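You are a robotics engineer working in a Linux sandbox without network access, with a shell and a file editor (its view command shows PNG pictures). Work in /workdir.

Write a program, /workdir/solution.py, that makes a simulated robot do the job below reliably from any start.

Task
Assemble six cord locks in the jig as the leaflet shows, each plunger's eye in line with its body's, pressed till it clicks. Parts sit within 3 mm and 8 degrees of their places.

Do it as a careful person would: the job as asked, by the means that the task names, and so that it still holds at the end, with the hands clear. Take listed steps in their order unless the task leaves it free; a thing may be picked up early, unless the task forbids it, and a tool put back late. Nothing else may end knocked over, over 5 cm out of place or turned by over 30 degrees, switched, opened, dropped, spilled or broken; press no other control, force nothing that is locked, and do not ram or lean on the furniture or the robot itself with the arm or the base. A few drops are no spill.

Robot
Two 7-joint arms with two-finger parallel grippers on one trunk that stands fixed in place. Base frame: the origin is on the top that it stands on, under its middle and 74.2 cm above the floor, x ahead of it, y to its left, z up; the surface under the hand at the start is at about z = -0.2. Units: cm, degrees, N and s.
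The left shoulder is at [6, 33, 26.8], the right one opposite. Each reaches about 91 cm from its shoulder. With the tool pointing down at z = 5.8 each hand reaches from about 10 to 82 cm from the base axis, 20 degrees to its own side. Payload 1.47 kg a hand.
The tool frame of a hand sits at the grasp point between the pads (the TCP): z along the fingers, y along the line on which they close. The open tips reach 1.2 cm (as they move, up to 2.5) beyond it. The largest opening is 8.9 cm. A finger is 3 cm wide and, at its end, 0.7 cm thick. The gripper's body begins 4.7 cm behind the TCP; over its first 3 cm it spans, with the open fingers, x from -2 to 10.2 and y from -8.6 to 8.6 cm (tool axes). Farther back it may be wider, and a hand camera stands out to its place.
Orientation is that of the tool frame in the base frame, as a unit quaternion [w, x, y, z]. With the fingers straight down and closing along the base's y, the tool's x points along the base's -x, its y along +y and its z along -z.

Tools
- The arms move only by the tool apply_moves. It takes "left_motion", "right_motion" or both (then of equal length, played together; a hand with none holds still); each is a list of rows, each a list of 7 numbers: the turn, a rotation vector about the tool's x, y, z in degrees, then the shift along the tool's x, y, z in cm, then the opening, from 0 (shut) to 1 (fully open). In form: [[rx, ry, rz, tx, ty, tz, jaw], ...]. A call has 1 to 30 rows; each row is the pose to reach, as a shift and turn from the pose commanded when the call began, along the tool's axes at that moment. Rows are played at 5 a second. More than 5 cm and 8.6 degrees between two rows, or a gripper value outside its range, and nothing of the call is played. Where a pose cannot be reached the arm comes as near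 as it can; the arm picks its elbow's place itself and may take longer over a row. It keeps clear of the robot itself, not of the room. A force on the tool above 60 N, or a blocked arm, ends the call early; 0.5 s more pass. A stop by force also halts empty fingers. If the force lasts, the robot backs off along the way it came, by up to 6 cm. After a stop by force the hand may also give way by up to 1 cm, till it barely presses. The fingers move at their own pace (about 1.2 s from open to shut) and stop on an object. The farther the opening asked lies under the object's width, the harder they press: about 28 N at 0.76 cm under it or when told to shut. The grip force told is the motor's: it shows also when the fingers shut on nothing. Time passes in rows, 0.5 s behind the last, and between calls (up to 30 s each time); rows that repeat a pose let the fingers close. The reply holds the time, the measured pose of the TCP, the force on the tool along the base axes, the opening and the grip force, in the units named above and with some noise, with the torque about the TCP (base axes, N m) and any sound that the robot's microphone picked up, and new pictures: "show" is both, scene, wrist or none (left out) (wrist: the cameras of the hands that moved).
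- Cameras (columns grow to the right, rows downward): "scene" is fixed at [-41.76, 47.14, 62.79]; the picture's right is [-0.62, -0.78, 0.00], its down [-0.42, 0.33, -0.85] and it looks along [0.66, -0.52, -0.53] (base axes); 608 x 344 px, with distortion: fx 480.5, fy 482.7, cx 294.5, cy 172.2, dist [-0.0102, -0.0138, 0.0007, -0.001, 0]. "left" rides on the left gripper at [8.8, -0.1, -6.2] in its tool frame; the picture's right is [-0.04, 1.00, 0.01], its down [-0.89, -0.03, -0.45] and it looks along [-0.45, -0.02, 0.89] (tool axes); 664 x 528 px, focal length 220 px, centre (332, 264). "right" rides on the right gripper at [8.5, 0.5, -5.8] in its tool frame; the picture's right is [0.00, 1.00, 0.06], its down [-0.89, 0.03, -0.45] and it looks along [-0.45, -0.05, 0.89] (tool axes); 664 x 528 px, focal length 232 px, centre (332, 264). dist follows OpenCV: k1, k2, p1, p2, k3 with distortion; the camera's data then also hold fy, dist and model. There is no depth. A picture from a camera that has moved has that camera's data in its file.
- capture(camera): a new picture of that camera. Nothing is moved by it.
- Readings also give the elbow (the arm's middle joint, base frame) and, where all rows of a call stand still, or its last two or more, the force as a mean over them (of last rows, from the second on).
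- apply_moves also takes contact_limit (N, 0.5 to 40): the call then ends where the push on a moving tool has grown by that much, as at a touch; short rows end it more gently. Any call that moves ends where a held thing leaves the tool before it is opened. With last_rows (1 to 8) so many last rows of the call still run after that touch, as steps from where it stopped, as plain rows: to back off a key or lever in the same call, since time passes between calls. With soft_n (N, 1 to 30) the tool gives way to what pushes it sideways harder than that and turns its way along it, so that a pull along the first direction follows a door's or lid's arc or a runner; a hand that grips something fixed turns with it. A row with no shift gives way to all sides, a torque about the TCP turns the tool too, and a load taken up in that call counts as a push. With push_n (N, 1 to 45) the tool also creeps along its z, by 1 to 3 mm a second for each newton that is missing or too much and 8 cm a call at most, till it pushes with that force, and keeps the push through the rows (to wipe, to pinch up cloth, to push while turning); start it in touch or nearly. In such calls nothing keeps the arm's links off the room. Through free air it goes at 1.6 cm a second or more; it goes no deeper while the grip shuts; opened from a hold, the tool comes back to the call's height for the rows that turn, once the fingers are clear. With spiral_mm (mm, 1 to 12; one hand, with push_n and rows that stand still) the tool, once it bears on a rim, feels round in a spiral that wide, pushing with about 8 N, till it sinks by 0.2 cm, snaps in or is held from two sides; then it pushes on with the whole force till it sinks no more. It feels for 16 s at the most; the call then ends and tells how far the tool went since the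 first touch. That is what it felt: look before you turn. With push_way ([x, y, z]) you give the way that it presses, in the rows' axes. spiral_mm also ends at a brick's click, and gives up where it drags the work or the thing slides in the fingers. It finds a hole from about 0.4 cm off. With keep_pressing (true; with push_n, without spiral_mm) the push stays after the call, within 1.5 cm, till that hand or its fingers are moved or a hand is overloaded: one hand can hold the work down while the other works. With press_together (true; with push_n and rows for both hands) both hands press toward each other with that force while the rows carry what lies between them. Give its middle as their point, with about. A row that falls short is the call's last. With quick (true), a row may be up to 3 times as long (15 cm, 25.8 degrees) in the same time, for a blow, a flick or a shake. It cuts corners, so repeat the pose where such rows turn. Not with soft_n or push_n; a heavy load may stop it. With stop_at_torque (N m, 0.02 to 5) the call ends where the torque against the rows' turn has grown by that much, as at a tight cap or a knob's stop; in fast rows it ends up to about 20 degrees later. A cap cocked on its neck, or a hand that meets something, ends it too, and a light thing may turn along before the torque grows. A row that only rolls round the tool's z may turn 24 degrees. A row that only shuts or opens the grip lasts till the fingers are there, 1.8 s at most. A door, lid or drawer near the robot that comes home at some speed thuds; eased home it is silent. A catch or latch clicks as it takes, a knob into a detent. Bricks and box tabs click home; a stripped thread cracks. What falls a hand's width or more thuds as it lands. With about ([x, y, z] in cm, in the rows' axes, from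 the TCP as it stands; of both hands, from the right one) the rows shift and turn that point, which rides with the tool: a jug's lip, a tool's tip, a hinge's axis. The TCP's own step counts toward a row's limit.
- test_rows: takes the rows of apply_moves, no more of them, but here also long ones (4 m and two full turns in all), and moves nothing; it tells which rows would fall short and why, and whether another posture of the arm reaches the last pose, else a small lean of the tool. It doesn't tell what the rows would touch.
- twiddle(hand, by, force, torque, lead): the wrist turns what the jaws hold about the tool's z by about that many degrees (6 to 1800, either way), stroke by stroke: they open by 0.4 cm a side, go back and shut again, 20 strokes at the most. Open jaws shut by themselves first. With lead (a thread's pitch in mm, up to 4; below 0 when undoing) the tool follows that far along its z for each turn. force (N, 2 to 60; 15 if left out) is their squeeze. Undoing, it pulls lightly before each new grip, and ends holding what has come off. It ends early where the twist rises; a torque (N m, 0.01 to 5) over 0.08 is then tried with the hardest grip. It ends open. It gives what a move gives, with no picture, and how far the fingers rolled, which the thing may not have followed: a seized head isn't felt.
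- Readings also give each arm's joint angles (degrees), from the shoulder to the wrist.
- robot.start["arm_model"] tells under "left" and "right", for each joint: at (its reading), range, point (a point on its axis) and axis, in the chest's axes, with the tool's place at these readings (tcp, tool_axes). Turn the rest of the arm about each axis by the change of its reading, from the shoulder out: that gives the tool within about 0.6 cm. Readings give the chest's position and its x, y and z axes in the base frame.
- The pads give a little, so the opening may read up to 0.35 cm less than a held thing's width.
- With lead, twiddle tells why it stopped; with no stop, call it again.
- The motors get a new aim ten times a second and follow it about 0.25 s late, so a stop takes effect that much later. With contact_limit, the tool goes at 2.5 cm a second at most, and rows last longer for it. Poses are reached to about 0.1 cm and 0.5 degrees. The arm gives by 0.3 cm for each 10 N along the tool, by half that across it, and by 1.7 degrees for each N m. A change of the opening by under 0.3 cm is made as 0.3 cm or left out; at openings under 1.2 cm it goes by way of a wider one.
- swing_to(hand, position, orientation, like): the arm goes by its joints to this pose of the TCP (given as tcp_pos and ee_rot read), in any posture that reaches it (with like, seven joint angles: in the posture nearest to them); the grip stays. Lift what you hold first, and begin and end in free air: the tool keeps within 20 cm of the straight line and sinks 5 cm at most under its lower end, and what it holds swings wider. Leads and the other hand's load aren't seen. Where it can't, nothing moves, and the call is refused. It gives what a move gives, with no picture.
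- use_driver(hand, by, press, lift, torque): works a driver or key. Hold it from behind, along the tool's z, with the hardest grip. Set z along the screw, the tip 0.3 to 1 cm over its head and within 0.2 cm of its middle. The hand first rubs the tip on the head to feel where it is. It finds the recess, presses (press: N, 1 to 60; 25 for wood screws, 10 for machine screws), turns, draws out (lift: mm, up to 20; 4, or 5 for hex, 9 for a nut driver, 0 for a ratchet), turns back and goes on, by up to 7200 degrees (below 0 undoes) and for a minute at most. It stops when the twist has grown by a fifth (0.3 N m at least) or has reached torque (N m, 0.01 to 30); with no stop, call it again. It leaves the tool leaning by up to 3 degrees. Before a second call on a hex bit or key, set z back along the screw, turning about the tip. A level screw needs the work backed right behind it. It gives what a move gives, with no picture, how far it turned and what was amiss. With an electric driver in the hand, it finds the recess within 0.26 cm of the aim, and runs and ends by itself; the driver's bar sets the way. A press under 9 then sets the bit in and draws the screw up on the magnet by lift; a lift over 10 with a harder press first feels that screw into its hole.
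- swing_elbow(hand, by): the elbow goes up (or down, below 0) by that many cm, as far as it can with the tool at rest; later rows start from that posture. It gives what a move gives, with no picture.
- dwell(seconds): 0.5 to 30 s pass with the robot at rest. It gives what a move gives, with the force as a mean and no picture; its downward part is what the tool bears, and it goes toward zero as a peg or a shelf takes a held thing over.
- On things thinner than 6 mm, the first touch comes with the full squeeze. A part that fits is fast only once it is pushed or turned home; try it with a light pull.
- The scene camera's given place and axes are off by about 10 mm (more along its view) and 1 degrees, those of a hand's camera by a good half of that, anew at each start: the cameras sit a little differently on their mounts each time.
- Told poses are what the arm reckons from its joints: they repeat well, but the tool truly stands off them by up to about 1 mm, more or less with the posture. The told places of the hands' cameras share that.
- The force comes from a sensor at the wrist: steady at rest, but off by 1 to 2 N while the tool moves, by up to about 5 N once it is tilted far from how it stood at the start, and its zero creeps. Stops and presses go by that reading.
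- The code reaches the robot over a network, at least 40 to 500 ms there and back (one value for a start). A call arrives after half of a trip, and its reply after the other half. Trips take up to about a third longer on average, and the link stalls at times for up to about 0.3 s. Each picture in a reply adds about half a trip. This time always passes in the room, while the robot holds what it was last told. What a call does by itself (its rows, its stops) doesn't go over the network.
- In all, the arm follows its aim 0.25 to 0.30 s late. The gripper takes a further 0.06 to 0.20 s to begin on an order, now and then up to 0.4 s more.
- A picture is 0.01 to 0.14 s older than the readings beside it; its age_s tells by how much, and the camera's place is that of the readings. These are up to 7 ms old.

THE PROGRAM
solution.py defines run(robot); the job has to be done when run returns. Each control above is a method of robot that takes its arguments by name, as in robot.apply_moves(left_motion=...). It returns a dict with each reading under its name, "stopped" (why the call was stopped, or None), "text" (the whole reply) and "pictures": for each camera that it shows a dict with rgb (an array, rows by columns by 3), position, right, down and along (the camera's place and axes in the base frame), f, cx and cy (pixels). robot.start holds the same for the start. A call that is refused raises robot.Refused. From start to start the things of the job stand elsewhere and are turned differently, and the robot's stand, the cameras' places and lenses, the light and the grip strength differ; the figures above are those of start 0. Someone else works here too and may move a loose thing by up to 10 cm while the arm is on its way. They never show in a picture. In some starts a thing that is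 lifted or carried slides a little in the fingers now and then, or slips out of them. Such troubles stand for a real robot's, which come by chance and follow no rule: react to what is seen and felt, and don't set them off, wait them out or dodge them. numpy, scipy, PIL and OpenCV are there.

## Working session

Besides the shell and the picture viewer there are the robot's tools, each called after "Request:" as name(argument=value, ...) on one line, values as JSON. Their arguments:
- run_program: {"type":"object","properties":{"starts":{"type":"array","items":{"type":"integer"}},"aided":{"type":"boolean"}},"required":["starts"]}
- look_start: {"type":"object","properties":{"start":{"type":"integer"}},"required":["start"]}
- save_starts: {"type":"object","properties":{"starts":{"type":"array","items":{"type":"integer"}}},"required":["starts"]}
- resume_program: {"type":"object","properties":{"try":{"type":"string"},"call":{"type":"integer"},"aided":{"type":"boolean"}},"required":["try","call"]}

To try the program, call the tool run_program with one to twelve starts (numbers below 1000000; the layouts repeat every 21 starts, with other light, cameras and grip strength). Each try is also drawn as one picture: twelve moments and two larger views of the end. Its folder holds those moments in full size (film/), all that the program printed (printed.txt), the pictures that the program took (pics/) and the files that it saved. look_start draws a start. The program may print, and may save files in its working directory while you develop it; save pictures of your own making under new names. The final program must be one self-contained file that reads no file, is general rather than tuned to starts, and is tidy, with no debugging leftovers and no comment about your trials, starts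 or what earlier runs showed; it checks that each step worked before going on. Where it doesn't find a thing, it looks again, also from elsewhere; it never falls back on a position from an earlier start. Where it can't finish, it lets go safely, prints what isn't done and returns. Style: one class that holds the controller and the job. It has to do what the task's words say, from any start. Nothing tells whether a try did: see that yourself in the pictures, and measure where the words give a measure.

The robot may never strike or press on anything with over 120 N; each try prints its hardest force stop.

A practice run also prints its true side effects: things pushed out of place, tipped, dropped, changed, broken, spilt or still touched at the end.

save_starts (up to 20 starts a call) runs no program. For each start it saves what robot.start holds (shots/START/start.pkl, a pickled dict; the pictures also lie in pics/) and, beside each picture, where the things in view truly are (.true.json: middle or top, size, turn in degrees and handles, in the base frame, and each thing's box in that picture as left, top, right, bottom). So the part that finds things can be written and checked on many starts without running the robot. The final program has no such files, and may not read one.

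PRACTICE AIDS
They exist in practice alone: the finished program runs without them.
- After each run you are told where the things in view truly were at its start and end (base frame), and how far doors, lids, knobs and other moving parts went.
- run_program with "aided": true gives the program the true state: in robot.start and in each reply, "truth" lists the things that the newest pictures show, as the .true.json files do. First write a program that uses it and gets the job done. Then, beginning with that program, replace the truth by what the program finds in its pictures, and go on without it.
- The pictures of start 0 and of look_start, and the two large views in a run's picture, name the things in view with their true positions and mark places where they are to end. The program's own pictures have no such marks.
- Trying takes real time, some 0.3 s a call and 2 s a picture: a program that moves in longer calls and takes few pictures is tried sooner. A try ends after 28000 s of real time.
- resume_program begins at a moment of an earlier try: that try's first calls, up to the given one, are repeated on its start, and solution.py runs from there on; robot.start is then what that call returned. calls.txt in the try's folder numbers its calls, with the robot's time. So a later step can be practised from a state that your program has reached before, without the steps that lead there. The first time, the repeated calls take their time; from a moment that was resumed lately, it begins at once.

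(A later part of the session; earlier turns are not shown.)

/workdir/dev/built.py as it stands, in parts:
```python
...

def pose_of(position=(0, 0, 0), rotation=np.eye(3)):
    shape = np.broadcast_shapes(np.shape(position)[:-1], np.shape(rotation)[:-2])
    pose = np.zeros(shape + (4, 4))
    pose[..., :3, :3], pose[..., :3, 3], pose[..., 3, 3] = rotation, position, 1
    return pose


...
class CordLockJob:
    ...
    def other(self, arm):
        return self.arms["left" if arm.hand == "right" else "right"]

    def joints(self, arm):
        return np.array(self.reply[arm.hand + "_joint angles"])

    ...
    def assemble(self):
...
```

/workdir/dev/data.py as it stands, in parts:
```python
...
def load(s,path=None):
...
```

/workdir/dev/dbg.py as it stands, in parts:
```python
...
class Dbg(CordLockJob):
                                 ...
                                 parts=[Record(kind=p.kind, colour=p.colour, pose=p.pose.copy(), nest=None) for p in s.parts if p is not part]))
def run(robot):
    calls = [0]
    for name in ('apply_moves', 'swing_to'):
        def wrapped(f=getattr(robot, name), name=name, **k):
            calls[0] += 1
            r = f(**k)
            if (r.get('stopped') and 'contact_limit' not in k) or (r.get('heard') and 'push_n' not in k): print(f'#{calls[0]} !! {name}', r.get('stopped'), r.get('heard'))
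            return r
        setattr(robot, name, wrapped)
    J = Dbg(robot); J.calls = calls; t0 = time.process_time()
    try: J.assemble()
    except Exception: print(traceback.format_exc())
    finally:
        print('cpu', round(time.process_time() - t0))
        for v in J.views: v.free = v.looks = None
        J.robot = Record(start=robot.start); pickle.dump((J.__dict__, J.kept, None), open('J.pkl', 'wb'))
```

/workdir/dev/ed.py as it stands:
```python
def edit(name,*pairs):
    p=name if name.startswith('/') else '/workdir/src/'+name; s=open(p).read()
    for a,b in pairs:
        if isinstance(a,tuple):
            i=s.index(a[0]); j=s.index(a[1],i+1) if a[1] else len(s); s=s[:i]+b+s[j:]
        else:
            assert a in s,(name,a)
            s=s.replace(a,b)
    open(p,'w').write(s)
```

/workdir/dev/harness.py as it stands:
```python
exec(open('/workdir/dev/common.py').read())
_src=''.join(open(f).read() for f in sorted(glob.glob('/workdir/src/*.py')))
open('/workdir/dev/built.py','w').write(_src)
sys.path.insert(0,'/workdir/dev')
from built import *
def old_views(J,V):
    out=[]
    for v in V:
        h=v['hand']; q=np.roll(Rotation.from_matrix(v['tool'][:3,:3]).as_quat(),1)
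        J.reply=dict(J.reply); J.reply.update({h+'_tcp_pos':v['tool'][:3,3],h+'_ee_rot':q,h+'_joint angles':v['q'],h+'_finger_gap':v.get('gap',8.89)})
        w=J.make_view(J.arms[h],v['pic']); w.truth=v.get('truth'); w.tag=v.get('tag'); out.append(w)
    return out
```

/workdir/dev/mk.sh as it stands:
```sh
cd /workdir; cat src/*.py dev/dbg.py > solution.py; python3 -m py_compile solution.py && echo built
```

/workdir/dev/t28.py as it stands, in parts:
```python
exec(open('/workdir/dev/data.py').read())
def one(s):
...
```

View /workdir/runs/024_start0/film.png

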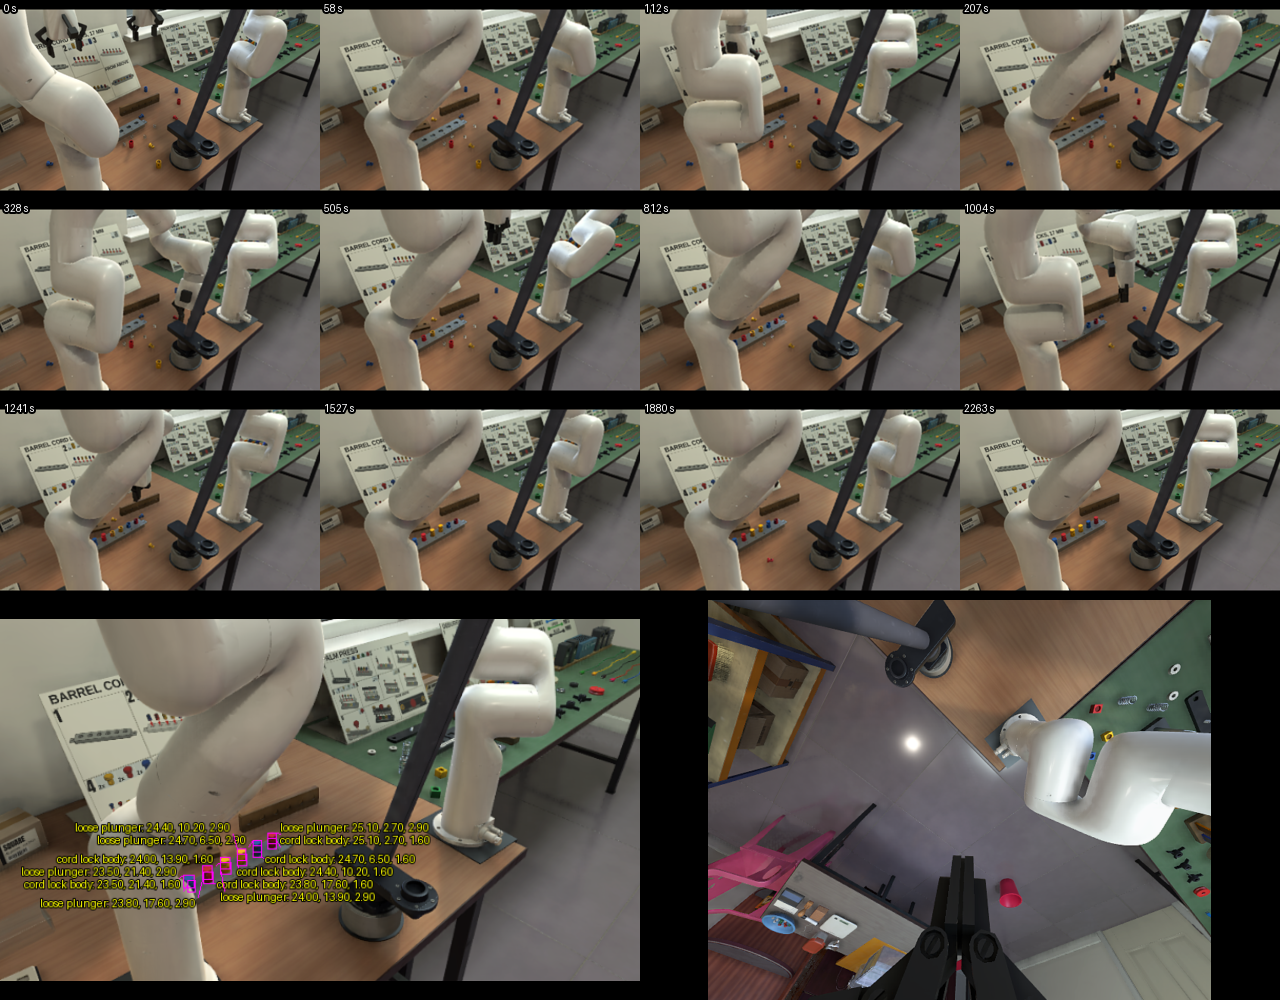

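```bash
cd /workdir; ls runs/024_start0; head -5 runs/024_start0/calls.txt | cut -c1-300; sed -n 975,990p runs/024_start0/calls.txt | cut -c1-400; grep -c swing_to runs/024_start0/calls.txt; grep -i refus runs/024_start0/calls.txt | sed 's/[0-9.-]\+/N/g' | sort | uniq -c | sort -rn | head
```

```text
J.pkl
calls.txt
film
film.png
pics
printed.txt
solution.py
1 2.5 s swing_to
2 3.9 s apply_moves
3 4.8 s apply_moves
4 7.4 s apply_moves
5 8.4 s apply_moves
975 2098.0 s swing_to
976 2100.3 s swing_to
977 2102.8 s swing_to
978 2105.2 s swing_to
979 2108.3 s swing_to
980 2110.3 s swing_to
981 2112.6 s swing_to
982 2114.2 s swing_to
983 2116.1 s apply_moves
984 2117.1 s apply_moves
985 2119.5 s swing_to
986 2122.6 s swing_to
987 2124.3 s swing_to
988 2126.6 s swing_to
989 2129.1 s swing_to
990 2131.5 s swing_to
336
```

```bash
cd /workdir && python3 - <<'E'
exec(open('dev/ed.py').read())
edit('/workdir/dev/dbg.py',(("def run(robot):",None),'''def run(robot):
    import builtins
    calls, swings, out = [0], [], open('log.txt', 'w')
    globals()['print'] = lambda *a: builtins.print(*a, file=out, flush=True)
    for name in ('apply_moves', 'swing_to'):
        def wrapped(f=getattr(robot, name), name=name, **k):
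            if name == 'swing_to':
                a = J.arms[k['hand']]; swings.append(Record(call=calls[0], hand=k['hand'], start=J.joints(a), other=J.joints(J.other(a)), k=k, gap=a.gap, why=None, end=None))
            try: r = f(**k)
            except robot.Refused as e:
                if name == 'swing_to': swings[-1].why = str(e)
                raise
            calls[0] += 1
            if name == 'swing_to': swings[-1].end = r[k['hand'] + '_joint angles']
            if (r.get('stopped') and 'contact_limit' not in k) or (r.get('heard') and 'push_n' not in k): print(f'#{calls[0]} !! {name}', r.get('stopped'), r.get('heard'))
            return r
        setattr(robot, name, wrapped)
    J = Dbg(robot); J.calls = calls; t0 = time.process_time()
    try: J.assemble()
    except Exception: print(traceback.format_exc()); builtins.print(traceback.format_exc()[-600:])
    finally:
        builtins.print('cpu', round(time.process_time() - t0), 'clicked', sum(n.clicked for n in J.nests), 'refused', sum(bool(s.why) for s in swings), '/', len(swings), 'mishaps', open('log.txt').read().count('Looking again'))
        for v in J.views: v.free = v.looks = None
        J.robot = Record(start=robot.start); pickle.dump((J.__dict__, J.kept, swings), open('J.pkl', 'wb'))
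'''))
E
sh dev/mk.sh
```

```text
built
```

Request:
run_program(starts=[3,5,9,12,16,20], aided=true)

```text
start 3: the program ran to its end; ended at 1868 s after 1237 calls; force stops 0; side effects: none; picture: runs/025_start3/film.png
truly, at the start (base frame, cm): cord lock body middle [30.6, -16.2, 0.8], turned 165.0 degrees; small spring middle [42.5, -1.1, 0.2], turned -139.0 degrees; cord lock body middle [31.0, -12.8, 0.8], turned 82.0 degrees; small spring middle [20.3, -15.5, 0.2], turned -71.0 degrees; cord lock body middle [31.8, -27.3, 0.8], turned -127.0 degrees; small spring middle [45.0, -15.0, 0.2], turned -5.0 degrees; cord lock body middle [25.8, -27.6, 0.8], turned 175.0 degrees; small spring middle [19.1, 2.3, 0.2], turned -162.0 degrees; cord lock body middle [14.1, 11.4, 0.8], turned 137.0 degrees; small spring middle [20.1, -21.6, 0.2], turned 7.0 degrees; cord lock body middle [25.4, -9.3, 0.8], turned -40.0 degrees; small spring middle [32.5, -32.2, 0.2], turned 45.0 degrees; loose plunger middle [44.0, 25.4, 0.2], turned -34.0 degrees; loose plunger middle [17.8, 10.5, 0.2], turned 67.0 degrees; loose plunger middle [23.7, 1.6, 0.2], turned -69.0 degrees; loose plunger middle [15.4, -2.0, 0.2], turned 68.0 degrees
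truly, at the end (base frame, cm): cord lock body middle [27.6, 1.0, 1.4], turned -86.0 degrees; cord lock body middle [27.4, 4.8, 1.4], turned -87.0 degrees; cord lock body middle [27.2, 8.5, 1.4], turned 93.0 degrees; cord lock body middle [27.1, 12.1, 1.4], turned -86.0 degrees; loose plunger middle [27.6, 1.0, 2.6], turned -89.0 degrees; loose plunger middle [27.1, 12.1, 2.6], turned 92.0 degrees; loose plunger middle [27.4, 4.8, 2.6], turned -90.0 degrees; loose plunger middle [27.2, 8.5, 2.6], turned -87.0 degrees; loose plunger middle [43.2, 7.4, 0.2], turned 28.0 degrees
cpu 203 clicked 4 refused 167 / 296 mishaps 14

start 5: the program ran to its end; ended at 1231 s after 628 calls; force stops 0; side effects: none; picture: runs/025_start5/film.png
truly, at the start (base frame, cm): cord lock body middle [32.5, -30.9, 1.1], turned 142.0 degrees; small spring middle [24.0, -17.1, 0.2], turned 79.0 degrees; small spring middle [13.0, -13.5, 0.4], turned -152.0 degrees; cord lock body middle [32.3, -23.2, 1.1], turned -92.0 degrees; small spring middle [18.8, -13.4, 0.4], turned -59.0 degrees; cord lock body middle [5.8, -7.9, 1.1], turned -60.0 degrees; small spring middle [31.3, -20.1, 0.4], turned 141.0 degrees; cord lock body middle [44.6, -32.3, 1.1], turned 82.0 degrees; small spring middle [13.3, -17.3, 0.4], turned 14.0 degrees; cord lock body middle [32.7, -5.1, 1.1], turned -150.0 degrees; small spring middle [33.2, -11.6, 0.4], turned 77.0 degrees; loose plunger middle [31.6, 17.6, 0.4], turned -68.0 degrees; loose plunger middle [35.3, 25.0, 0.4], turned 84.0 degrees; loose plunger middle [19.7, 0.8, 0.4], turned 39.0 degrees; loose plunger middle [44.3, -17.8, 0.4], turned 180.0 degrees; loose plunger middle [21.0, -7.1, 0.4], turned 25.0 degrees
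truly, at the end (base frame, cm): cord lock body middle [27.6, 6.6, 1.7], turned 91.0 degrees; cord lock body middle [28.1, -12.9, 1.7], turned -89.0 degrees; cord lock body middle [27.9, -5.1, 1.7], turned -89.0 degrees; cord lock body middle [27.8, -1.2, 1.7], turned -89.0 degrees; cord lock body middle [28.0, -9.0, 1.7], turned -89.0 degrees; cord lock body middle [27.8, 2.7, 1.7], turned 92.0 degrees; loose plunger middle [28.0, -9.0, 3.0], turned -88.0 degrees; loose plunger middle [28.1, -12.9, 3.0], turned 92.0 degrees; loose plunger middle [27.8, -1.2, 3.0], turned -89.0 degrees; loose plunger middle [27.9, -5.1, 3.0], turned -89.0 degrees; loose plunger middle [27.6, 6.6, 3.0], turned 92.0 degrees; loose plunger middle [27.8, 2.7, 3.0], turned -88.0 degrees
cpu 121 clicked 6 refused 0 / 72 mishaps 1

start 9: the program ran to its end; ended at 2076 s after 1309 calls; force stops 0; side effects: none; picture: runs/025_start9/film.png
truly, at the start (base frame, cm): cord lock body middle [17.4, 12.9, 1.0], turned -86.0 degrees; small spring middle [20.0, -1.0, 0.3], turned 3.0 degrees; cord lock body middle [30.5, -5.5, 1.0], turned 14.0 degrees; small spring middle [35.6, 16.4, 0.3], turned -133.0 degrees; cord lock body middle [19.8, -6.1, 1.0], turned 48.0 degrees; small spring middle [31.2, -20.0, 0.3], turned -20.0 degrees; cord lock body middle [20.1, -29.5, 1.0], turned 32.0 degrees; small spring middle [27.8, -9.7, 0.3], turned -148.0 degrees; cord lock body middle [37.8, -23.8, 1.0], turned -80.0 degrees; small spring middle [31.4, -9.8, 0.3], turned 29.0 degrees; cord lock body middle [27.5, 5.5, 1.0], turned 156.0 degrees; small spring middle [41.5, 3.4, 0.3], turned -135.0 degrees; loose plunger middle [10.2, 4.0, 0.3], turned 170.0 degrees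; loose plunger middle [27.3, -8.5, 0.3], turned -67.0 degrees; loose plunger middle [24.3, -11.7, 0.3], turned -115.0 degrees; loose plunger middle [41.0, 29.0, 0.3], turned 133.0 degrees
truly, at the end (base frame, cm): cord lock body middle [24.4, 2.7, 1.6], turned -79.0 degrees; cord lock body middle [22.1, 14.7, 1.6], turned 98.0 degrees; cord lock body middle [22.9, 10.7, 1.6], turned 100.0 degrees; cord lock body middle [23.6, 6.6, 1.6], turned -81.0 degrees; cord lock body middle [25.1, -1.4, 1.6], turned 101.0 degrees; loose plunger middle [23.6, 6.6, 3.0], turned 101.0 degrees; loose plunger middle [22.9, 10.7, 3.0], turned -80.0 degrees; loose plunger middle [24.4, 2.7, 3.0], turned -79.0 degrees; loose plunger middle [25.1, -1.4, 3.0], turned -79.0 degrees
cpu 181 clicked 6 refused 325 / 590 mishaps 9

start 12: the program ran to its end; ended at 1526 s after 672 calls; force stops 0; side effects: none; picture: runs/025_start12/film.png
truly, at the start (base frame, cm): cord lock body middle [14.8, -1.9, 0.3], turned -102.0 degrees; small spring middle [25.5, -8.5, -0.3], turned -170.0 degrees; cord lock body middle [5.5, -9.3, 0.3], turned 14.0 degrees; cord lock body middle [34.9, -9.2, 0.3], turned -177.0 degrees; cord lock body middle [20.9, -38.3, 0.3], turned 154.0 degrees; small spring middle [18.8, -18.9, -0.3], turned 1.0 degrees; cord lock body middle [36.2, -33.7, 0.3], turned -63.0 degrees; cord lock body middle [22.5, -26.8, 0.3], turned -35.0 degrees; small spring middle [19.5, -32.4, -0.3], turned -98.0 degrees; loose plunger middle [15.7, -17.1, -0.3], turned -135.0 degrees; loose plunger middle [34.8, -21.1, -0.3], turned 167.0 degrees; loose plunger middle [23.9, -13.8, -0.3], turned 123.0 degrees; loose plunger middle [33.5, 25.2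, -0.3], turned -30.0 degrees; loose plunger middle [25.2, 7.7, 0.6], turned -27.0 degrees; loose plunger middle [40.9, 1.5, -0.3], turned -88.0 degrees; plunger rack middle [34.1, 3.9, 1.2], turned -102.0 degrees
truly, at the end (base frame, cm): cord lock body middle [22.0, -7.6, 0.9], turned -102.0 degrees; cord lock body middle [24.3, 3.7, 0.9], turned 78.0 degrees; small spring middle [24.4, 3.6, 0.5], turned 8.0 degrees; cord lock body middle [23.8, 22.5, -0.1], turned 52.0 degrees; cord lock body middle [23.5, -0.1, 0.9], turned -102.0 degrees; cord lock body middle [25.1, 7.4, 0.9], turned 79.0 degrees; small spring middle [25.1, 7.3, 0.5], turned -133.0 degrees; cord lock body middle [21.2, -11.3, 0.9], turned -102.0 degrees; loose plunger middle [25.1, 7.4, 2.2], turned 78.0 degrees; loose plunger middle [21.2, -11.3, 2.2], turned -102.0 degrees; loose plunger middle [23.9, -13.8, -0.3], turned 123.0 degrees; loose plunger middle [23.5, -0.1, 2.2], turned -102.0 degrees; loose plunger middle [22.0, -7.6, 2.2], turned 78.0 degrees; loose plunger middle [24.3, 3.7, 2.2], turned -102.0 degrees
cpu 272 clicked 5 refused 0 / 74 mishaps 3

start 16: the program ran to its end; ended at 805 s after 364 calls; force stops 0; side effects: barrel spring is still touched; picture: runs/025_start16/film.png
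truly, at the start (base frame, cm): cord lock body middle [31.7, -25.8, 1.0], turned 175.0 degrees; cord lock body middle [1.4, -20.6, 1.0], turned 70.0 degrees; small spring middle [21.5, -36.0, 0.3], turned -35.0 degrees; cord lock body middle [1.0, -7.9, 1.0], turned -145.0 degrees; cord lock body middle [23.8, -24.7, 1.0], turned -59.0 degrees; small spring middle [38.1, -0.6, 0.3], turned -68.0 degrees; cord lock body middle [35.8, -25.4, 1.0], turned -68.0 degrees; loose plunger middle [27.4, 20.4, 0.3], turned 108.0 degrees; loose plunger middle [41.3, 25.8, 0.3], turned -50.0 degrees; loose plunger middle [24.7, 26.6, 0.3], turned 122.0 degrees; loose plunger middle [28.7, 6.4, 0.4], turned 25.0 degrees; loose plunger middle [45.8, 12.3, 0.3], turned 88.0 degrees; loose plunger middle [9.3, 15.3, 0.3], turned 171.0 degrees; leaflet middle [53.0, -11.3, 12.1], turned -101.0 degrees; spring rack middle [31.7, -11.7, 0.4], turned -95.0 degrees; plunger rack middle [33.9, 13.2, 0.4], turned -95.0 degrees
truly, at the end (base frame, cm): cord lock body middle [23.1, 0.5, 1.6], turned 85.0 degrees; cord lock body middle [24.2, 11.7, 1.6], turned 85.0 degrees; cord lock body middle [23.8, 8.0, 1.6], turned 84.0 degrees; small spring middle [47.2, 10.9, 61.5], turned 143.0 degrees; cord lock body middle [23.5, 4.3, 1.6], turned -94.0 degrees; cord lock body middle [24.5, 15.5, 1.6], turned 84.0 degrees; small spring middle [23.5, 4.3, 1.2], turned 52.0 degrees; cord lock body middle [22.8, -3.2, 1.6], turned -95.0 degrees; loose plunger middle [27.4, 20.4, 0.3], turned 108.0 degrees; loose plunger middle [41.3, 25.8, 0.3], turned -50.0 degrees; loose plunger middle [24.7, 26.6, 0.3], turned 122.0 degrees; loose plunger middle [28.7, 6.4, 0.4], turned 25.0 degrees; loose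 plunger middle [45.8, 12.3, 0.3], turned 88.0 degrees; loose plunger middle [9.3, 15.3, 0.3], turned 171.0 degrees
poses and self.play(arm, poses):
                 ~~~~~~~~~^^^^^^^^^^^^
  File "solution.py", line 489, in play
    self.reply = self.robot.apply_moves(**self.rows(arm, chunk), **options)
                 ~~~~~~~~~~~~~~~~~~~~~~^^^^^^^^^^^^^^^^^^^^^^^^^^^^^^^^^^^^
  File "solution.py", line 1693, in wrapped
    try: r = f(**k)
             ~^^^^^
           ~~~~~~~~~~~~^^
Refused: row 1 steps farther than a row can; nothing moved

cpu 107 clicked 0 refused 27 / 78 mishaps 1

start 20: the program ran to its end; ended at 2275 s after 1645 calls; force stops 0; side effects: none; picture: runs/025_start20/film.png
truly, at the start (base frame, cm): cord lock body middle [20.1, 10.1, 0.9], turned -64.0 degrees; small spring middle [28.0, -7.5, 0.3], turned 74.0 degrees; cord lock body middle [9.5, 1.1, 0.9], turned -74.0 degrees; small spring middle [30.4, 4.9, 0.3], turned -49.0 degrees; cord lock body middle [18.8, -3.9, 0.9], turned -82.0 degrees; small spring middle [30.1, 1.1, 0.3], turned 113.0 degrees; cord lock body middle [28.3, -27.1, 0.9], turned -2.0 degrees; small spring middle [39.9, -28.4, 0.3], turned -177.0 degrees; cord lock body middle [15.8, -16.4, 0.9], turned 126.0 degrees; small spring middle [41.2, 19.4, 0.3], turned 125.0 degrees; cord lock body middle [25.8, -10.4, 0.9], turned -18.0 degrees; small spring middle [24.8, -7.7, 0.3], turned 30.0 degrees; loose plunger middle [24.9, -23.2, 0.3], turned -176.0 degrees; loose plunger middle [39.4, 16.1, 0.3], turned -133.0 degrees; loose plunger middle [38.2, 31.8, 0.3], turned 47.0 degrees; loose plunger middle [51.2, 30.0, 0.3], turned -37.0 degrees
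truly, at the end (base frame, cm): cord lock body middle [25.4, 3.7, 1.4], turned -94.0 degrees; cord lock body middle [26.1, 14.3, 1.4], turned -95.0 degrees; cord lock body middle [25.8, 10.7, 1.4], turned -94.0 degrees; cord lock body middle [25.6, 7.2, 1.4], turned 88.0 degrees; cord lock body middle [26.3, 17.8, 1.4], turned 86.0 degrees; cord lock body middle [25.2, 0.2, 1.4], turned -94.0 degrees; small spring middle [25.7, 7.2, 1.1], turned 85.0 degrees; loose plunger middle [26.3, 17.8, 2.6], turned -95.0 degrees; loose plunger middle [26.1, 14.3, 2.6], turned 87.0 degrees; loose plunger middle [25.8, 10.7, 2.6], turned 86.0 degrees; loose plunger middle [51.3, 30.1, 0.3], turned -35.0 degrees; loose plunger middle [12.8, 15.7, 0.3], turned -94.0 degrees; loose plunger middle [28.7, 10.9, 0.3], turned 22.0 degrees
cpu 287 clicked 3 refused 341 / 622 mishaps 31
```

```bash
cd /workdir; cat dev/meas.py | head -20; cat > dev/t30.py <<'E'
exec(open('/workdir/dev/data.py').read())
import re, collections
np.set_printoptions(precision=0, suppress=True, linewidth=200)
for s in (3,9,16,20):
    d,K,S=pickle.load(open(f'runs/025_start{s}/J.pkl','rb'))
    C=collections.Counter((w.hand,re.sub(r'[-0-9.]+','N',w.why)) for w in S if w.why)
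    for k,n in C.most_common(): print(s,n,k)
E
python3 dev/t30.py; for s in 3 5 9 12 16 20; do echo == $s; grep "Looking\|!!" runs/025_start$s/log.txt | sed 's/#[0-9]*//' | cut -c1-150 | sort | uniq -c; done
```

```text
exec(open('/workdir/dev/harness.py').read())
def overlay(J,v,shape,pose,scale,half=30,zoom=6,gain=1.3,edges=False):
    c=J.project(v,placed(pose,shape.points*scale).mean(0))
    x,y=np.meshgrid(*[np.arange(-half,half,1/zoom)]*2)
    im=np.clip(cv2.remap(v.rgb,np.float32(x+c[0]),np.float32(y+c[1]),cv2.INTER_CUBIC)*gain,0,255).astype('u1')
    p,_=visible_edges(shape,(v.pose[:3,3]-pose[:3,3])@pose[:3,:3]/scale)
    for q in (J.project(v,placed(pose,p*scale))-c+half)*zoom: cv2.circle(im,tuple(np.int32(np.round(np.clip(q,-1e4,1e4)))),1,(0,255,0),-1)
    return im
def free_fit(J,maker,params,poses,viewsets,scale=1.,iters=(3,2,2,1.5,1.5),spread=(1,1,0,0,0,10,0),name=''):
    """alternate pose fits and shape-parameter fits"""
    params=np.array(params,float)
    for reach in iters:
        sh=maker(*params)
        poses=[J.fit(sh,p,scale,vs,spread,(reach,))[0] for p,vs in zip(poses,viewsets)]
        A=[];b=[];w=[]
        shs=[maker(*(params+d)) for d in 1e-3*np.eye(len(params))]
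        for p,vs in zip(poses,viewsets):
            for v in vs:
                e=J.find_edges(v,sh,p,scale,reach)
                if not len(e.points): continue
3 161 ('right', 'it found no way there; nothing moved')
3 6 ('left', 'it found no way there; nothing moved')
9 228 ('right', 'it found no way there; nothing moved')
9 97 ('left', 'it found no way there; nothing moved')
16 27 ('right', 'it found no way there; nothing moved')
20 206 ('right', 'it found no way there; nothing moved')
20 135 ('left', 'it found no way there; nothing moved')
== 3
      1  !! apply_moves None snap
      1 Looking again, since no hand can get at nest 6
      4 Looking again, since the arm found no free way
      5 Looking again, since the body is not where it was
      3 Looking again, since the body would not go in
      1 Looking again, since the fingers did not close on the body
== 5
      1  !! apply_moves stopped in row 7 (right hand): the held thing left the tool; the commanded pose is now the measured one None
      1 Looking again, since the part slipped out of the fingers
== 9
      9 Looking again, since the arm found no free way
== 12
      1  !! swing_to stopped (left hand): the held thing left the tool; the commanded pose is now the measured one None
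      1  !! swing_to stopped (right hand): the held thing left the tool; the commanded pose is now the measured one None
      1 Looking again, since the arm found no free way
      2 Looking again, since the part slipped out of the fingers
== 16
      1 Looking again, since the arm found no free way
== 20
     15 Looking again, since the arm found no free way
      2 Looking again, since the plunger is not where it was
     14 Looking again, since there is no room to grip the plunger
```

```bash
cd /workdir && cat dev/harness.py; cat > dev/t30.py <<'E'
exec(open('/workdir/dev/data.py').read())
import re, collections
np.set_printoptions(precision=0, suppress=True, linewidth=200)
s=int(sys.argv[1])
d,K,S=pickle.load(open(f'runs/025_start{s}/J.pkl','rb'))
print(''.join((w.hand[0].upper() if w.why else w.hand[0]) for w in S))
for i,w in enumerate(S[int(sys.argv[2]):int(sys.argv[3])]):
    print(w.call,w.hand[0],'X' if w.why else ' ',np.int32(w.start),np.int32(w.k['like']),np.int32(w.k['position']),np.int32(w.other[:2]), '' if w.why else int(np.abs(np.subtract(w.end,w.k['like'])).max()))
E
python3 dev/t30.py 16 30 78; python3 dev/t30.py 9 0 0;  python3 dev/t30.py 3 0 0;  python3 dev/t30.py 20 0 0
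```

```text
exec(open('/workdir/dev/common.py').read())
_src=''.join(open(f).read() for f in sorted(glob.glob('/workdir/src/*.py')))
open('/workdir/dev/built.py','w').write(_src)
sys.path.insert(0,'/workdir/dev')
from built import *
def old_views(J,V):
    out=[]
    for v in V:
        h=v['hand']; q=np.roll(Rotation.from_matrix(v['tool'][:3,:3]).as_quat(),1)
        J.reply=dict(J.reply); J.reply.update({h+'_tcp_pos':v['tool'][:3,3],h+'_ee_rot':q,h+'_joint angles':v['q'],h+'_finger_gap':v.get('gap',8.89)})
        w=J.make_view(J.arms[h],v['pic']); w.truth=v.get('truth'); w.tag=v.get('tag'); out.append(w)
    return out
rlrrrllrllrrrrrrrrrrrrllllllllllrrrllrrrrrrRRRrRRrrRRRRRRRRrRRRrRRRRRrRRrrRRRR
188 l   [ 34  23  25 115 -13  44 -82] [  5  -6  12  95  -7  92 -83] [47 22 40] [142 -40] 5
189 l   [ 11  -6   7  95  -7  93 -82] [-23 -40   0  95   0 125 -82] [21 39 53] [142 -40] 0
218 r   [115   4 -42 136   4  40 129] [ 19 -25  21 163  13  41 148] [ 28 -15   9] [-23 -40] 1
244 r   [ 61  -2  -4 145   0  37 -33] [ 56 -40   0 130   0  90 -33] [ 20 -10  35] [-23 -40] 0
245 r   [ 55 -40   0 130   0  89 -33] [145 -40   0  95   0 125 -33] [ -7 -23  53] [-23 -40] 4
246 l   [-23 -40   0  94   0 125 -82] [ 59 -20  11 168   7  31  64] [15  7  6] [140 -40] 1
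300 l   [ 66  -4 -21 150  -2  33 -72] [-23 -40   0  95   0 125 -72] [21 39 53] [140 -40] 2
301 r   [140 -40   1  95   1 125 -36] [ 45 -40   0 130   0  90 116] [ 25 -13  35] [-21 -40] 3
302 r   [ 41 -39   2 129   1  90 114] [ 60  13 -14 131   5  36 116] [38  0  6] [-21 -40] 1
318 r   [  44  -55  -59  168  -53   62 -147] [  8 -25   3 166   2  39 100] [ 32 -27   9] [-21 -40] 0
320 r   [  8 -25   3 166   2  39  99] [  8 -33   3 162   2  51  99] [ 32 -27  14] [-21 -40] 0
321 r   [  8 -33   3 162   2  51  99] [ 70 -36 -60 166 132 -44 144] [ 21 -36   6] [-21 -39] 4
327 r   [ 66 -33 -57 166 135 -41 139] [ 62 -42 -48 162 141 -55 137] [ 21 -36  11] [-21 -39] 4
328 r X [ 58 -40 -46 162 143 -53 132] [ 24 -27   6 154  52   8 122] [ 46 -13  27] [-21 -39] 
328 r X [ 58 -40 -46 162 143 -53 132] [ 11 -35  13 148  41  23 134] [ 46 -13  34] [-21 -39] 
328 r X [ 58 -40 -46 162 143 -53 132] [  4 -37  13 134  33  39 141] [ 46 -13  44] [-21 -39] 
328 r   [ 58 -40 -46 162 143 -53 132] [ 57 -45 -40 157 148 -63 131] [ 21 -36  16] [-21 -39] 4
329 r X [ 53 -43 -38 156 150 -62 127] [ 14 -30  15 151  58   7 119] [ 48 -13  31] [-21 -39] 
329 r X [ 53 -43 -38 156 150 -62 127] [  2 -36  20 144  47  22 130] [ 48 -13  38] [-21 -39] 
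329 r   [ 53 -43 -38 156 150 -62 127] [ 52 -46 -34 150 154 -71 126] [ 21 -36  21] [-21 -39] 4
330 r   [ 48 -44 -32 150 156 -70 122] [ 71 -26 -28 131 115 -26  51] [ 49 -14  35] [-21 -39] 1
331 r X [ 71 -26 -28 131 117 -26  50] [ 61  -3   0 146   0  37  68] [23  0  8] [-21 -40] 
331 r X [ 71 -26 -28 131 117 -26  50] [ 55 -18  -5 136  41  12  75] [41  6 36] [-21 -40] 
331 r X [ 71 -26 -28 131 117 -26  50] [ 61 -10   0 143   0  46  67] [23  0 13] [-21 -40] 
331 r X [ 71 -26 -28 131 117 -26  50] [102  -4 -40 146  -5  37  72] [23  0  8] [-21 -40] 
331 r X [ 71 -26 -28 131 117 -26  50] [ 72 -18 -22 136  38  12  78] [41  6 34] [-21 -40] 
331 r X [ 71 -26 -28 131 117 -26  50] [102 -13 -38 143 -11  47  76] [23  0 13] [-21 -40] 
331 r X [ 71 -26 -28 131 117 -26  50] [ 62 -20 -15 129  27  22  90] [41  6 41] [-21 -40] 
331 r X [ 71 -26 -28 131 117 -26  50] [ 57 -20 -11 113  21  37  99] [41  6 51] [-21 -40] 
331 r   [ 71 -26 -28 131 117 -26  50] [ 81 -28 -34 120 124 -35  39] [ 49 -14  40] [-21 -40] 0
332 r X [ 81 -28 -34 120 124 -35  38] [ 73 -17 -22 131  42   8  73] [43  7 40] [-21 -40] 
332 r X [ 81 -28 -34 120 124 -35  38] [ 61 -18 -13 123  30  18  86] [43  7 47] [-21 -40] 
332 r X [ 81 -28 -34 120 124 -35  38] [ 55 -17  -9 106  23  33  96] [43  7 57] [-21 -40] 
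332 r   [ 81 -28 -34 120 124 -35  38] [ 88 -28 -38 109 129 -43  31] [ 49 -14  45] [-21 -40] 0
333 r X [ 88 -28 -38 109 129 -43  30] [ 72 -16 -20 125  45   5  70] [45  8 45] [-21 -40] 
333 r X [ 88 -28 -38 109 129 -43  30] [ 59 -16 -11 117  31  15  85] [45  8 52] [-21 -40] 
333 r X [ 88 -28 -38 109 129 -43  30] [ 37 -19  13 125  49   5  66] [43  8 50] [-21 -40] 
333 r X [ 88 -28 -38 109 129 -43  30] [ 26 -20  19 115  39  17  78] [43  8 57] [-21 -40] 
333 r X [ 88 -28 -38 109 129 -43  30] [ 17 -17  23  96  28  32  89] [43  8 67] [-21 -40] 
333 r   [ 88 -28 -38 109 129 -43  30] [ 95 -26 -42  97 133 -51  23] [ 49 -14  50] [-21 -40] 0
334 r X [ 94 -26 -42  97 133 -51  23] [ 33 -18  17 119  51   3  65] [44  8 56] [-21 -40] 
334 r X [ 94 -26 -42  97 133 -51  23] [ 20 -18  24 108  39  14  78] [44  8 63] [-21 -40] 
334 r   [ 94 -26 -42  97 133 -51  23] [103 -22 -49  82 138 -58  16] [ 49 -14  55] [-21 -40] 0
335 r   [103 -22 -49  82 138 -58  15] [ 26 -16  22 111  52   0  65] [45  8 61] [-21 -40] 95
336 r X [121 -12 -54  84 129 -26 -29] [ 22  -5  41 146   5  37  64] [23  0  8] [-21 -40] 
336 r X [121 -12 -54  84 129 -26 -29] [ 65  -9  -3 112  48  10  36] [36 19 53] [-21 -40] 
336 r X [121 -12 -54  84 129 -26 -29] [ 59  -9   0 102  33  19  51] [36 19 60] [-21 -40] 
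336 r X [121 -12 -54  84 129 -26 -29] [ 22 -13  39 143  11  47  58] [23  0 13] [-21 -40] 
rrllrrrrrllllllrrrrrrrlllrrrrllllrrRRRRRRRrRRRRRRRRRrRRRRRRRRRrRRRRRrRRrrrllrrrrrllrrRRrRrRRrRRRRRRRRRRrRRRRRRRrRrRrRrRrRrrrrRRRRrRRRRrRRRRRRrRRRRrRRRRRRRrRRRRrrrRrrRRrRrRrRrRrRrRrRrRrRrRRRrRrRrRrRrRRRRrRRRRrRRRRRRrRRRRrRRRRRRRrRRRRrrrrRrRRrRrRrRrRRrRrRrrrrrrrRrRrRrRrRrRrrrllllllllllrrrRrRrRRRRRRRRRRRRRrRRRrrrrrrrlllllrrrrrrrrrrllllllllLlLlLlLLLlLLLlLLlLlLLLLLLLlLLLLLLlllrRrRRRRrRRRRRRRRRrRRRrRRRRRRrRRrRRRRrrrlrrrRRrRRRRrRRRRRRRRRrRrRRRRRRRRrRRRRrRrrrrrrllllLLLlLlLlLlLLLLLlLLLLLlLLlLlLlLLLlLLllllLlLlLlLLLlLLLlLLlLlLLLLLLlLLLLLLlllllLlLLlLlLLlLLlLLlLLlLLlLLlLlLLlLLlLLlrrrrrrrrllllllll
rlrrllllllRrRrllLlLlLlLlLlLlllrrrrrrrrrrrrRrRrRRRrRRRRRRRrRRRRrRRRRRRRrRRRRRrrRrRrRrRRRRRRRRRRRrRRRRrRRRRRrRRRRRrrrRRRRrRRrRRRRRRRRRrRRRRRRRRRRrRRRRRrRrRRRRrRRrRRRRRRRRRrRRRRRRRRRRrRRRRRRrrrRRRrRRRRrRRRRRRRrRRRRrRRRRRrRRRRrRRRRRRrRRrrrrrrRrrrrrrrrrrrRrRRRrRrrrrrrrrllllrrrrlllllllrrrrllrrrrllllll
rlrrrrllllllllllllrrrrrrrllllRrrllrrllllllllrrRrRrRrrrrRrrlllllLlLlLlLLLLLLLLLLlLLLLLLLLlLLLlLLlLllllllllLlLLlLLLlLLLLLlLLLllllrRrRrrrrllllLlLlLlLLLlLLlLlLLLLlLlLlLlLLlLlLllllllLLllLLlLLLLLllLLLLlLLlllLLLLlLLlLlLLLLLlLLLLlLlllllRRrRRrRRrRRRRRRrRRrRrRRRRRRrRRRrrRrRRRrRrRrRRrRrRrRRRrRRrRrrRRRRRRRrRRRRRRRRrrRRRRrRRRRrRRRRrRRRRRRrRrrrRRrrRrrrRRrrrrrrRRRrRrrrRrRRrRRrRRrRRRrRRRrRrRrRRRRrRRRRRRrRRRRrRRRRrRRrRRRrRRRrRRrRrRrrRRRrRrRRRrRRrRRRrRRRRrRRrRrRRRrRRRrRRRRRrRRrRRrRRRrRrRRrRrrrrRRRrRrrrRrrRRrRRrRrRRRRrRrRRRRrRRRrRrRRrRRrRRrRrrrlllllLlLLlLlLLlLlLllLLLlLLLllllllLlLLlLlLLlLlLllLLLlLLLllllllLlLLlLlLLlLlLLLlLLLllLllllllll
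```

```bash
cd /workdir && python3 dev/t30.py 3 8 30; echo; python3 dev/t30.py 9 31 46;echo;  python3 dev/t30.py 9 82 96; echo; python3 dev/t30.py 20 44 70
```

```text
rlrrllllllRrRrllLlLlLlLlLlLlllrrrrrrrrrrrrRrRrRRRrRRRRRRRrRRRRrRRRRRRRrRRRRRrrRrRrRrRRRRRRRRRRRrRRRRrRRRRRrRRRRRrrrRRRRrRRrRRRRRRRRRrRRRRRRRRRRrRRRRRrRrRRRRrRRrRRRRRRRRRrRRRRRRRRRRrRRRRRRrrrRRRrRRRRrRRRRRRRrRRRRrRRRRRrRRRRrRRRRRRrRRrrrrrrRrrrrrrrrrrrRrRRRrRrrrrrrrrllllrrrrlllllllrrrrllrrrrllllll
70 l   [  65  -51  -11  167  -10   63 -147] [  5 -28  33 151  18  54 144] [30 12 15] [138 -40] 1
84 l   [ 18 -41  42 172  37  47 145] [-28 -40   0  95   0 125 145] [20 40 53] [138 -40] 1
85 r X [ 138  -40    1   95    0  124 -119] [107 -40   0 130   0  90 -23] [-2 -7 35] [-30 -40] 
85 r   [ 138  -40    1   95    0  124 -119] [ 138  -31    1   78    0  132 -119] [ -6 -22  58] [-30 -40] 2
86 r X [ 136  -32    2   78    1  132 -120] [106 -40   0 130   0  90 -24] [-1 -7 35] [-30 -39] 
86 r   [ 136  -32    2   78    1  132 -120] [ 141  -40    0   95    0  125 -120] [ -6 -22  53] [-30 -39] 2
87 l   [-30 -40   0  94   0 125 144] [  52  -33    0  160    0   53 -128] [23 11 15] [139 -39] 1
97 l   [  60   -7   -4  138    0   49 -153] [ 47  -8   7 154   2  34 144] [25  4  7] [139 -39] 5
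99 l X [ 42  -8  13 154   3  34 142] [ 12 -48  51 172  46  53 140] [19 14  7] [139 -39] 
99 l   [ 42  -8  13 154   3  34 142] [ 27 -36  28 158  23  56 141] [21  8 15] [139 -39] 1
100 l X [ 26 -36  30 159  24  56 140] [ 12 -48  51 172  46  53 140] [19 14  7] [139 -39] 
100 l   [ 26 -36  30 159  24  56 140] [ 19 -49  35 160  30  66 141] [19 11 16] [139 -39] 0
101 l X [ 18 -49  35 160  30  66 140] [ 12 -48  51 172  46  53 140] [19 14  7] [139 -39] 
101 l   [ 18 -49  35 160  30  66 140] [ 12 -57  42 168  38  66 141] [19 14 12] [139 -39] 0
102 l X [ 12 -57  42 168  38  66 141] [ 12 -48  51 172  46  53 140] [19 14  7] [139 -39] 
102 l   [ 12 -57  42 168  38  66 141] [ 11 -61  36 162  32  75 141] [19 14 17] [139 -39] 0
103 l X [ 11 -61  36 162  32  76 141] [ 12 -48  51 172  46  53 140] [19 14  7] [139 -39] 
103 l   [ 11 -61  36 162  32  76 141] [  9 -62  31 155  27  83 141] [19 14 22] [139 -39] 0
104 l X [  9 -62  31 155  27  83 141] [ 12 -48  51 172  46  53 140] [19 14  7] [139 -39] 
104 l   [  9 -62  31 155  27  83 141] [  7 -58  29 146  26  88 142] [20 13 27] [139 -39] 0
105 l   [  7 -58  30 147  26  88 142] [ 32 -38  26 174  23  43 156] [19 14  7] [139 -39] 1
107 l   [ 31 -38  28 174  25  43 155] [-28 -40   0  95   0 125 155] [20 40 53] [139 -39] 1

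rrllrrrrrllllllrrrrrrrlllrrrrllllrrRRRRRRRrRRRRRRRRRrRRRRRRRRRrRRRRRrRRrrrllrrrrrllrrRRrRrRRrRRRRRRRRRRrRRRRRRRrRrRrRrRrRrrrrRRRRrRRRRrRRRRRRrRRRRrRRRRRRRrRRRRrrrRrrRRrRrRrRrRrRrRrRrRrRrRRRrRrRrRrRrRRRRrRRRRrRRRRRRrRRRRrRRRRRRRrRRRRrrrrRrRRrRrRrRrRRrRrRrrrrrrrRrRrRrRrRrRrrrllllllllllrrrRrRrRRRRRRRRRRRRRrRRRrrrrrrrlllllrrrrrrrrrrllllllllLlLlLlLLLlLLLlLLlLlLLLLLLLlLLLLLLlllrRrRRRRrRRRRRRRRRrRRRrRRRRRRrRRrRRRRrrrlrrrRRrRRRRrRRRRRRRRRrRrRRRRRRRRrRRRRrRrrrrrrllllLLLlLlLlLlLLLLLlLLLLLlLLlLlLlLLLlLLllllLlLlLlLLLlLLLlLLlLlLLLLLLlLLLLLLlllllLlLLlLlLLlLLlLLlLLlLLlLLlLlLLlLLlLLlrrrrrrrrllllllll
263 l   [ 33  20  35 121 -18  42 -37] [  4  -8  18  98  -9  91 -39] [46 20 39] [140 -40] 4
264 l   [  8  -7  14  98 -10  92 -38] [-25 -40   0  95   0 125 -37] [20 40 53] [140 -40] 0
265 r   [140 -40   2  95   1 125  48] [ 92 -28  -7 121  -4  86   4] [11  0 35] [-25 -39] 3
266 r   [ 88 -27  -5 121  -3  86   2] [ 43 -17 -19 165 -11  31 -40] [ 31 -20   6] [-25 -39] 1
279 r X [ 61  21  19 114 -10  45 110] [ 69  20  14 117  -7  43  88] [12 18  8] [-25 -39] 
279 r X [ 61  21  19 114 -10  45 110] [ 64  16  17 113  -6  51  97] [13 18 13] [-25 -39] 
279 r X [ 61  21  19 114 -10  45 110] [ 60  16  20 112  -7  52 108] [15 18 13] [-25 -39] 
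279 r X [ 61  21  19 114 -10  45 110] [ 68  15  15 114  -5  50  86] [12 18 13] [-25 -39] 
279 r X [ 61  21  19 114 -10  45 110] [ 63  11  18 107  -4  61  96] [13 18 20] [-25 -39] 
279 r X [ 61  21  19 114 -10  45 110] [ 59  11  21 106  -5  62 107] [15 18 20] [-25 -39] 
279 r X [ 61  21  19 114 -10  45 110] [ 68  10  15 109  -3  60  85] [12 18 20] [-25 -39] 
279 r   [ 61  21  19 114 -10  45 110] [63  8 19 94 -2 77 95] [13 18 30] [-25 -39] 0
280 r X [64  8 18 95 -2 77 95] [ 69  20  14 117  -7  43  88] [12 18  8] [-25 -39] 
280 r X [64  8 18 95 -2 77 95] [ 66  11  16 100  -4  67  91] [13 19 24] [-25 -39] 
280 r X [64  8 18 95 -2 77 95] [ 68  15  15 114  -5  50  86] [12 18 13] [-25 -39] 

rrllrrrrrllllllrrrrrrrlllrrrrllllrrRRRRRRRrRRRRRRRRRrRRRRRRRRRrRRRRRrRRrrrllrrrrrllrrRRrRrRRrRRRRRRRRRRrRRRRRRRrRrRrRrRrRrrrrRRRRrRRRRrRRRRRRrRRRRrRRRRRRRrRRRRrrrRrrRRrRrRrRrRrRrRrRrRrRrRRRrRrRrRrRrRRRRrRRRRrRRRRRRrRRRRrRRRRRRRrRRRRrrrrRrRRrRrRrRrRRrRrRrrrrrrrRrRrRrRrRrRrrrllllllllllrrrRrRrRRRRRRRRRRRRRrRRRrrrrrrrlllllrrrrrrrrrrllllllllLlLlLlLLLlLLLlLLlLlLLLLLLLlLLLLLLlllrRrRRRRrRRRRRRRRRrRRRrRRRRRRrRRrRRRRrrrlrrrRRrRRRRrRRRRRRRRRrRrRRRRRRRRrRRRRrRrrrrrrllllLLLlLlLlLlLLLLLlLLLLLlLLlLlLlLLLlLLllllLlLlLlLLLlLLLlLLlLlLLLLLLlLLLLLLlllllLlLLlLlLLlLLlLLlLLlLLlLLlLlLLlLLlLLlrrrrrrrrllllllll
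371 l   [ 35   9  10 123  -2  47 -43] [-25 -40   0  95   0 125 -42] [20 40 53] [142 -40] 0
372 r   [142 -40   1  95   1 125 -57] [ 45 -40   0 130   0  90 140] [ 24 -13  35] [-25 -40] 4
373 r   [ 41 -40   2 129   1  90 137] [ 42  -5   9 151 -16  43 140] [ 27 -10   6] [-25 -40] 1
392 r X [ 91  14  -6 125 -12  45 -54] [ 86  27  -3 109   2  80   0] [10  5  6] [-25 -40] 
392 r X [ 91  14  -6 125 -12  45 -54] [ 88  16  -5 115  -5  70 -27] [12  8 10] [-25 -40] 
392 r   [ 91  14  -6 125 -12  45 -54] [ 91   9  -5 123 -11  52 -55] [13 12 12] [-25 -40] 0
393 r X [ 90   9  -5 123 -11  53 -55] [ 86  27  -3 109   2  80   0] [10  5  6] [-25 -40] 
393 r   [ 90   9  -5 123 -11  53 -55] [ 90   4  -5 120 -11  60 -56] [13 12 17] [-25 -40] 0
394 r X [ 89   4  -4 120 -11  60 -56] [ 86  27  -3 109   2  80   0] [10  5  6] [-25 -40] 
394 r X [ 89   4  -4 120 -11  60 -56] [ 86  22  -4 107   2  87   0] [10  5 11] [-25 -40] 
394 r   [ 89   4  -4 120 -11  60 -56] [ 88  12  -4 111  -4  77 -28] [12  8 16] [-25 -40] 0
395 r X [ 88  12  -5 111  -4  77 -29] [ 86  22  -4 107   2  87   0] [10  5 11] [-25 -40] 
395 r X [ 88  12  -5 111  -4  77 -29] [ 87  16  -4 107  -1  86 -14] [11  7 16] [-25 -40] 
395 r X [ 88  12  -5 111  -4  77 -29] [ 89   9  -5 106  -4  85 -29] [12  8 21] [-25 -40] 

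rlrrrrllllllllllllrrrrrrrllllRrrllrrllllllllrrRrRrRrrrrRrrlllllLlLlLlLLLLLLLLLLlLLLLLLLLlLLLlLLlLllllllllLlLLlLLLlLLLLLlLLLllllrRrRrrrrllllLlLlLlLLLlLLlLlLLLLlLlLlLlLLlLlLllllllLLllLLlLLLLLllLLLLlLLlllLLLLlLLlLlLLLLLlLLLLlLlllllRRrRRrRRrRRRRRRrRRrRrRRRRRRrRRRrrRrRRRrRrRrRRrRrRrRRRrRRrRrrRRRRRRRrRRRRRRRRrrRRRRrRRRRrRRRRrRRRRRRrRrrrRRrrRrrrRRrrrrrrRRRrRrrrRrRRrRRrRRrRRRrRRRrRrRrRRRRrRRRRRRrRRRRrRRRRrRRrRRRrRRRrRRrRrRrrRRRrRrRRRrRRrRRRrRRRRrRRrRrRRRrRRRrRRRRRrRRrRRrRRRrRrRRrRrrrrRRRrRrrrRrrRRrRRrRrRRRRrRrRRRRrRRRrRrRRrRRrRRrRrrrlllllLlLLlLlLLlLlLllLLLlLLLllllllLlLLlLlLLlLlLllLLLlLLLllllllLlLLlLlLLlLlLLLlLLLllLllllllll
487 r   [ 141  -40    1   95    0  125 -103] [ 64 -47   5 151 -30  91 115] [ 24 -20  28] [-26 -40] 4
488 r   [ 60 -48   8 151 -28  90 112] [ 58 -19   4 170 -45  51 144] [ 24 -20   6] [-26 -40] 3
494 r X [ 55 -19   8 171 -44  50 142] [ 83  22   1 120 -59  53 -48] [23 14  7] [-26 -40] 
494 r   [ 55 -19   8 171 -44  50 142] [ 69  -6   5 145 -45  57  39] [26 -2 13] [-26 -40] 0
495 r X [ 69  -6   6 145 -45  58  39] [ 83  22   1 120 -59  53 -48] [23 14  7] [-26 -40] 
495 r   [ 69  -6   6 145 -45  58  39] [ 76   2   4 131 -48  60 -10] [25  6 16] [-26 -40] 5
496 r X [ 71   2   9 131 -48  61 -10] [ 83  22   1 120 -59  53 -48] [23 14  7] [-26 -40] 
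496 r   [ 71   2   9 131 -48  61 -10] [ 77   6   6 124 -49  61 -35] [24 10 17] [-26 -40] 5
497 r   [ 71   7  11 124 -50  62 -34] [ 83  22   1 120 -59  53 -48] [23 14  7] [-26 -40] 2
504 r   [ 80  21   4 120 -59  55 -48] [ 73  20   5 109 -28  58 -81] [24 16 12] [-26 -40] 2
505 r   [ 71  20   7 108 -29  59 -81] [  66   28    4  100   -2   50 -108] [25 21  9] [-26 -40] 1
522 r X [  56    7    8  131   -1   41 -113] [ 100  -10    4   86   -1  103 -113] [-3  5 47] [-26 -40] 
522 r   [  56    7    8  131   -1   41 -113] [  64  -40    0  130    0   90 -113] [17 -8 35] [-26 -40] 0
523 r   [  64  -40    0  130    0   89 -113] [ 144  -40    0   95    0  125 -113] [ -7 -23  53] [-26 -40] 2
534 l   [-49 -37  47 153  31  58   3] [-14 -40  22 161  17  57  84] [32 29 15] [142 -40] 0
544 l   [-22   0  33 146   0  34  70] [ -6  -8  12 132   4  55 105] [46 27 19] [142 -40] 1
545 l   [ -7  -8  13 132   5  56 105] [ 10  11  -7 134   2  34 144] [50 30  6] [142 -40] 0
551 l   [ 11  11  -8 134   3  34 144] [ 11  -2  -8 127   0  54 146] [50 30 18] [142 -40] 0
552 l   [ 11  -2  -8 127   0  54 146] [ 24 -25   9 137 -33  23  48] [48  6 37] [142 -40] 0
553 l X [ 23 -25  10 137 -33  23  48] [ -15  -34   68  162 -130  -43   16] [11 15  5] [142 -40] 
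553 l   [ 23 -25  10 137 -33  23  48] [ 26 -26   8 131 -28  30  42] [48  6 42] [142 -40] 0
554 l X [ 26 -26   8 131 -28  31  42] [ -15  -34   68  162 -130  -43   16] [11 15  5] [142 -40] 
554 l   [ 26 -26   8 131 -28  31  42] [ 28 -26   7 123 -24  38  38] [48  6 47] [142 -40] 0
555 l X [ 28 -26   7 123 -24  38  38] [ -15  -34   68  162 -130  -43   16] [11 15  5] [142 -40] 
555 l   [ 28 -26   7 123 -24  38  38] [ 28 -28  20 142 -59   8   4] [35 -6 38] [142 -40] 1
556 l X [ 28 -29  21 142 -58   8   3] [ -15  -34   68  162 -130  -43   16] [11 15  5] [142 -40] 
```

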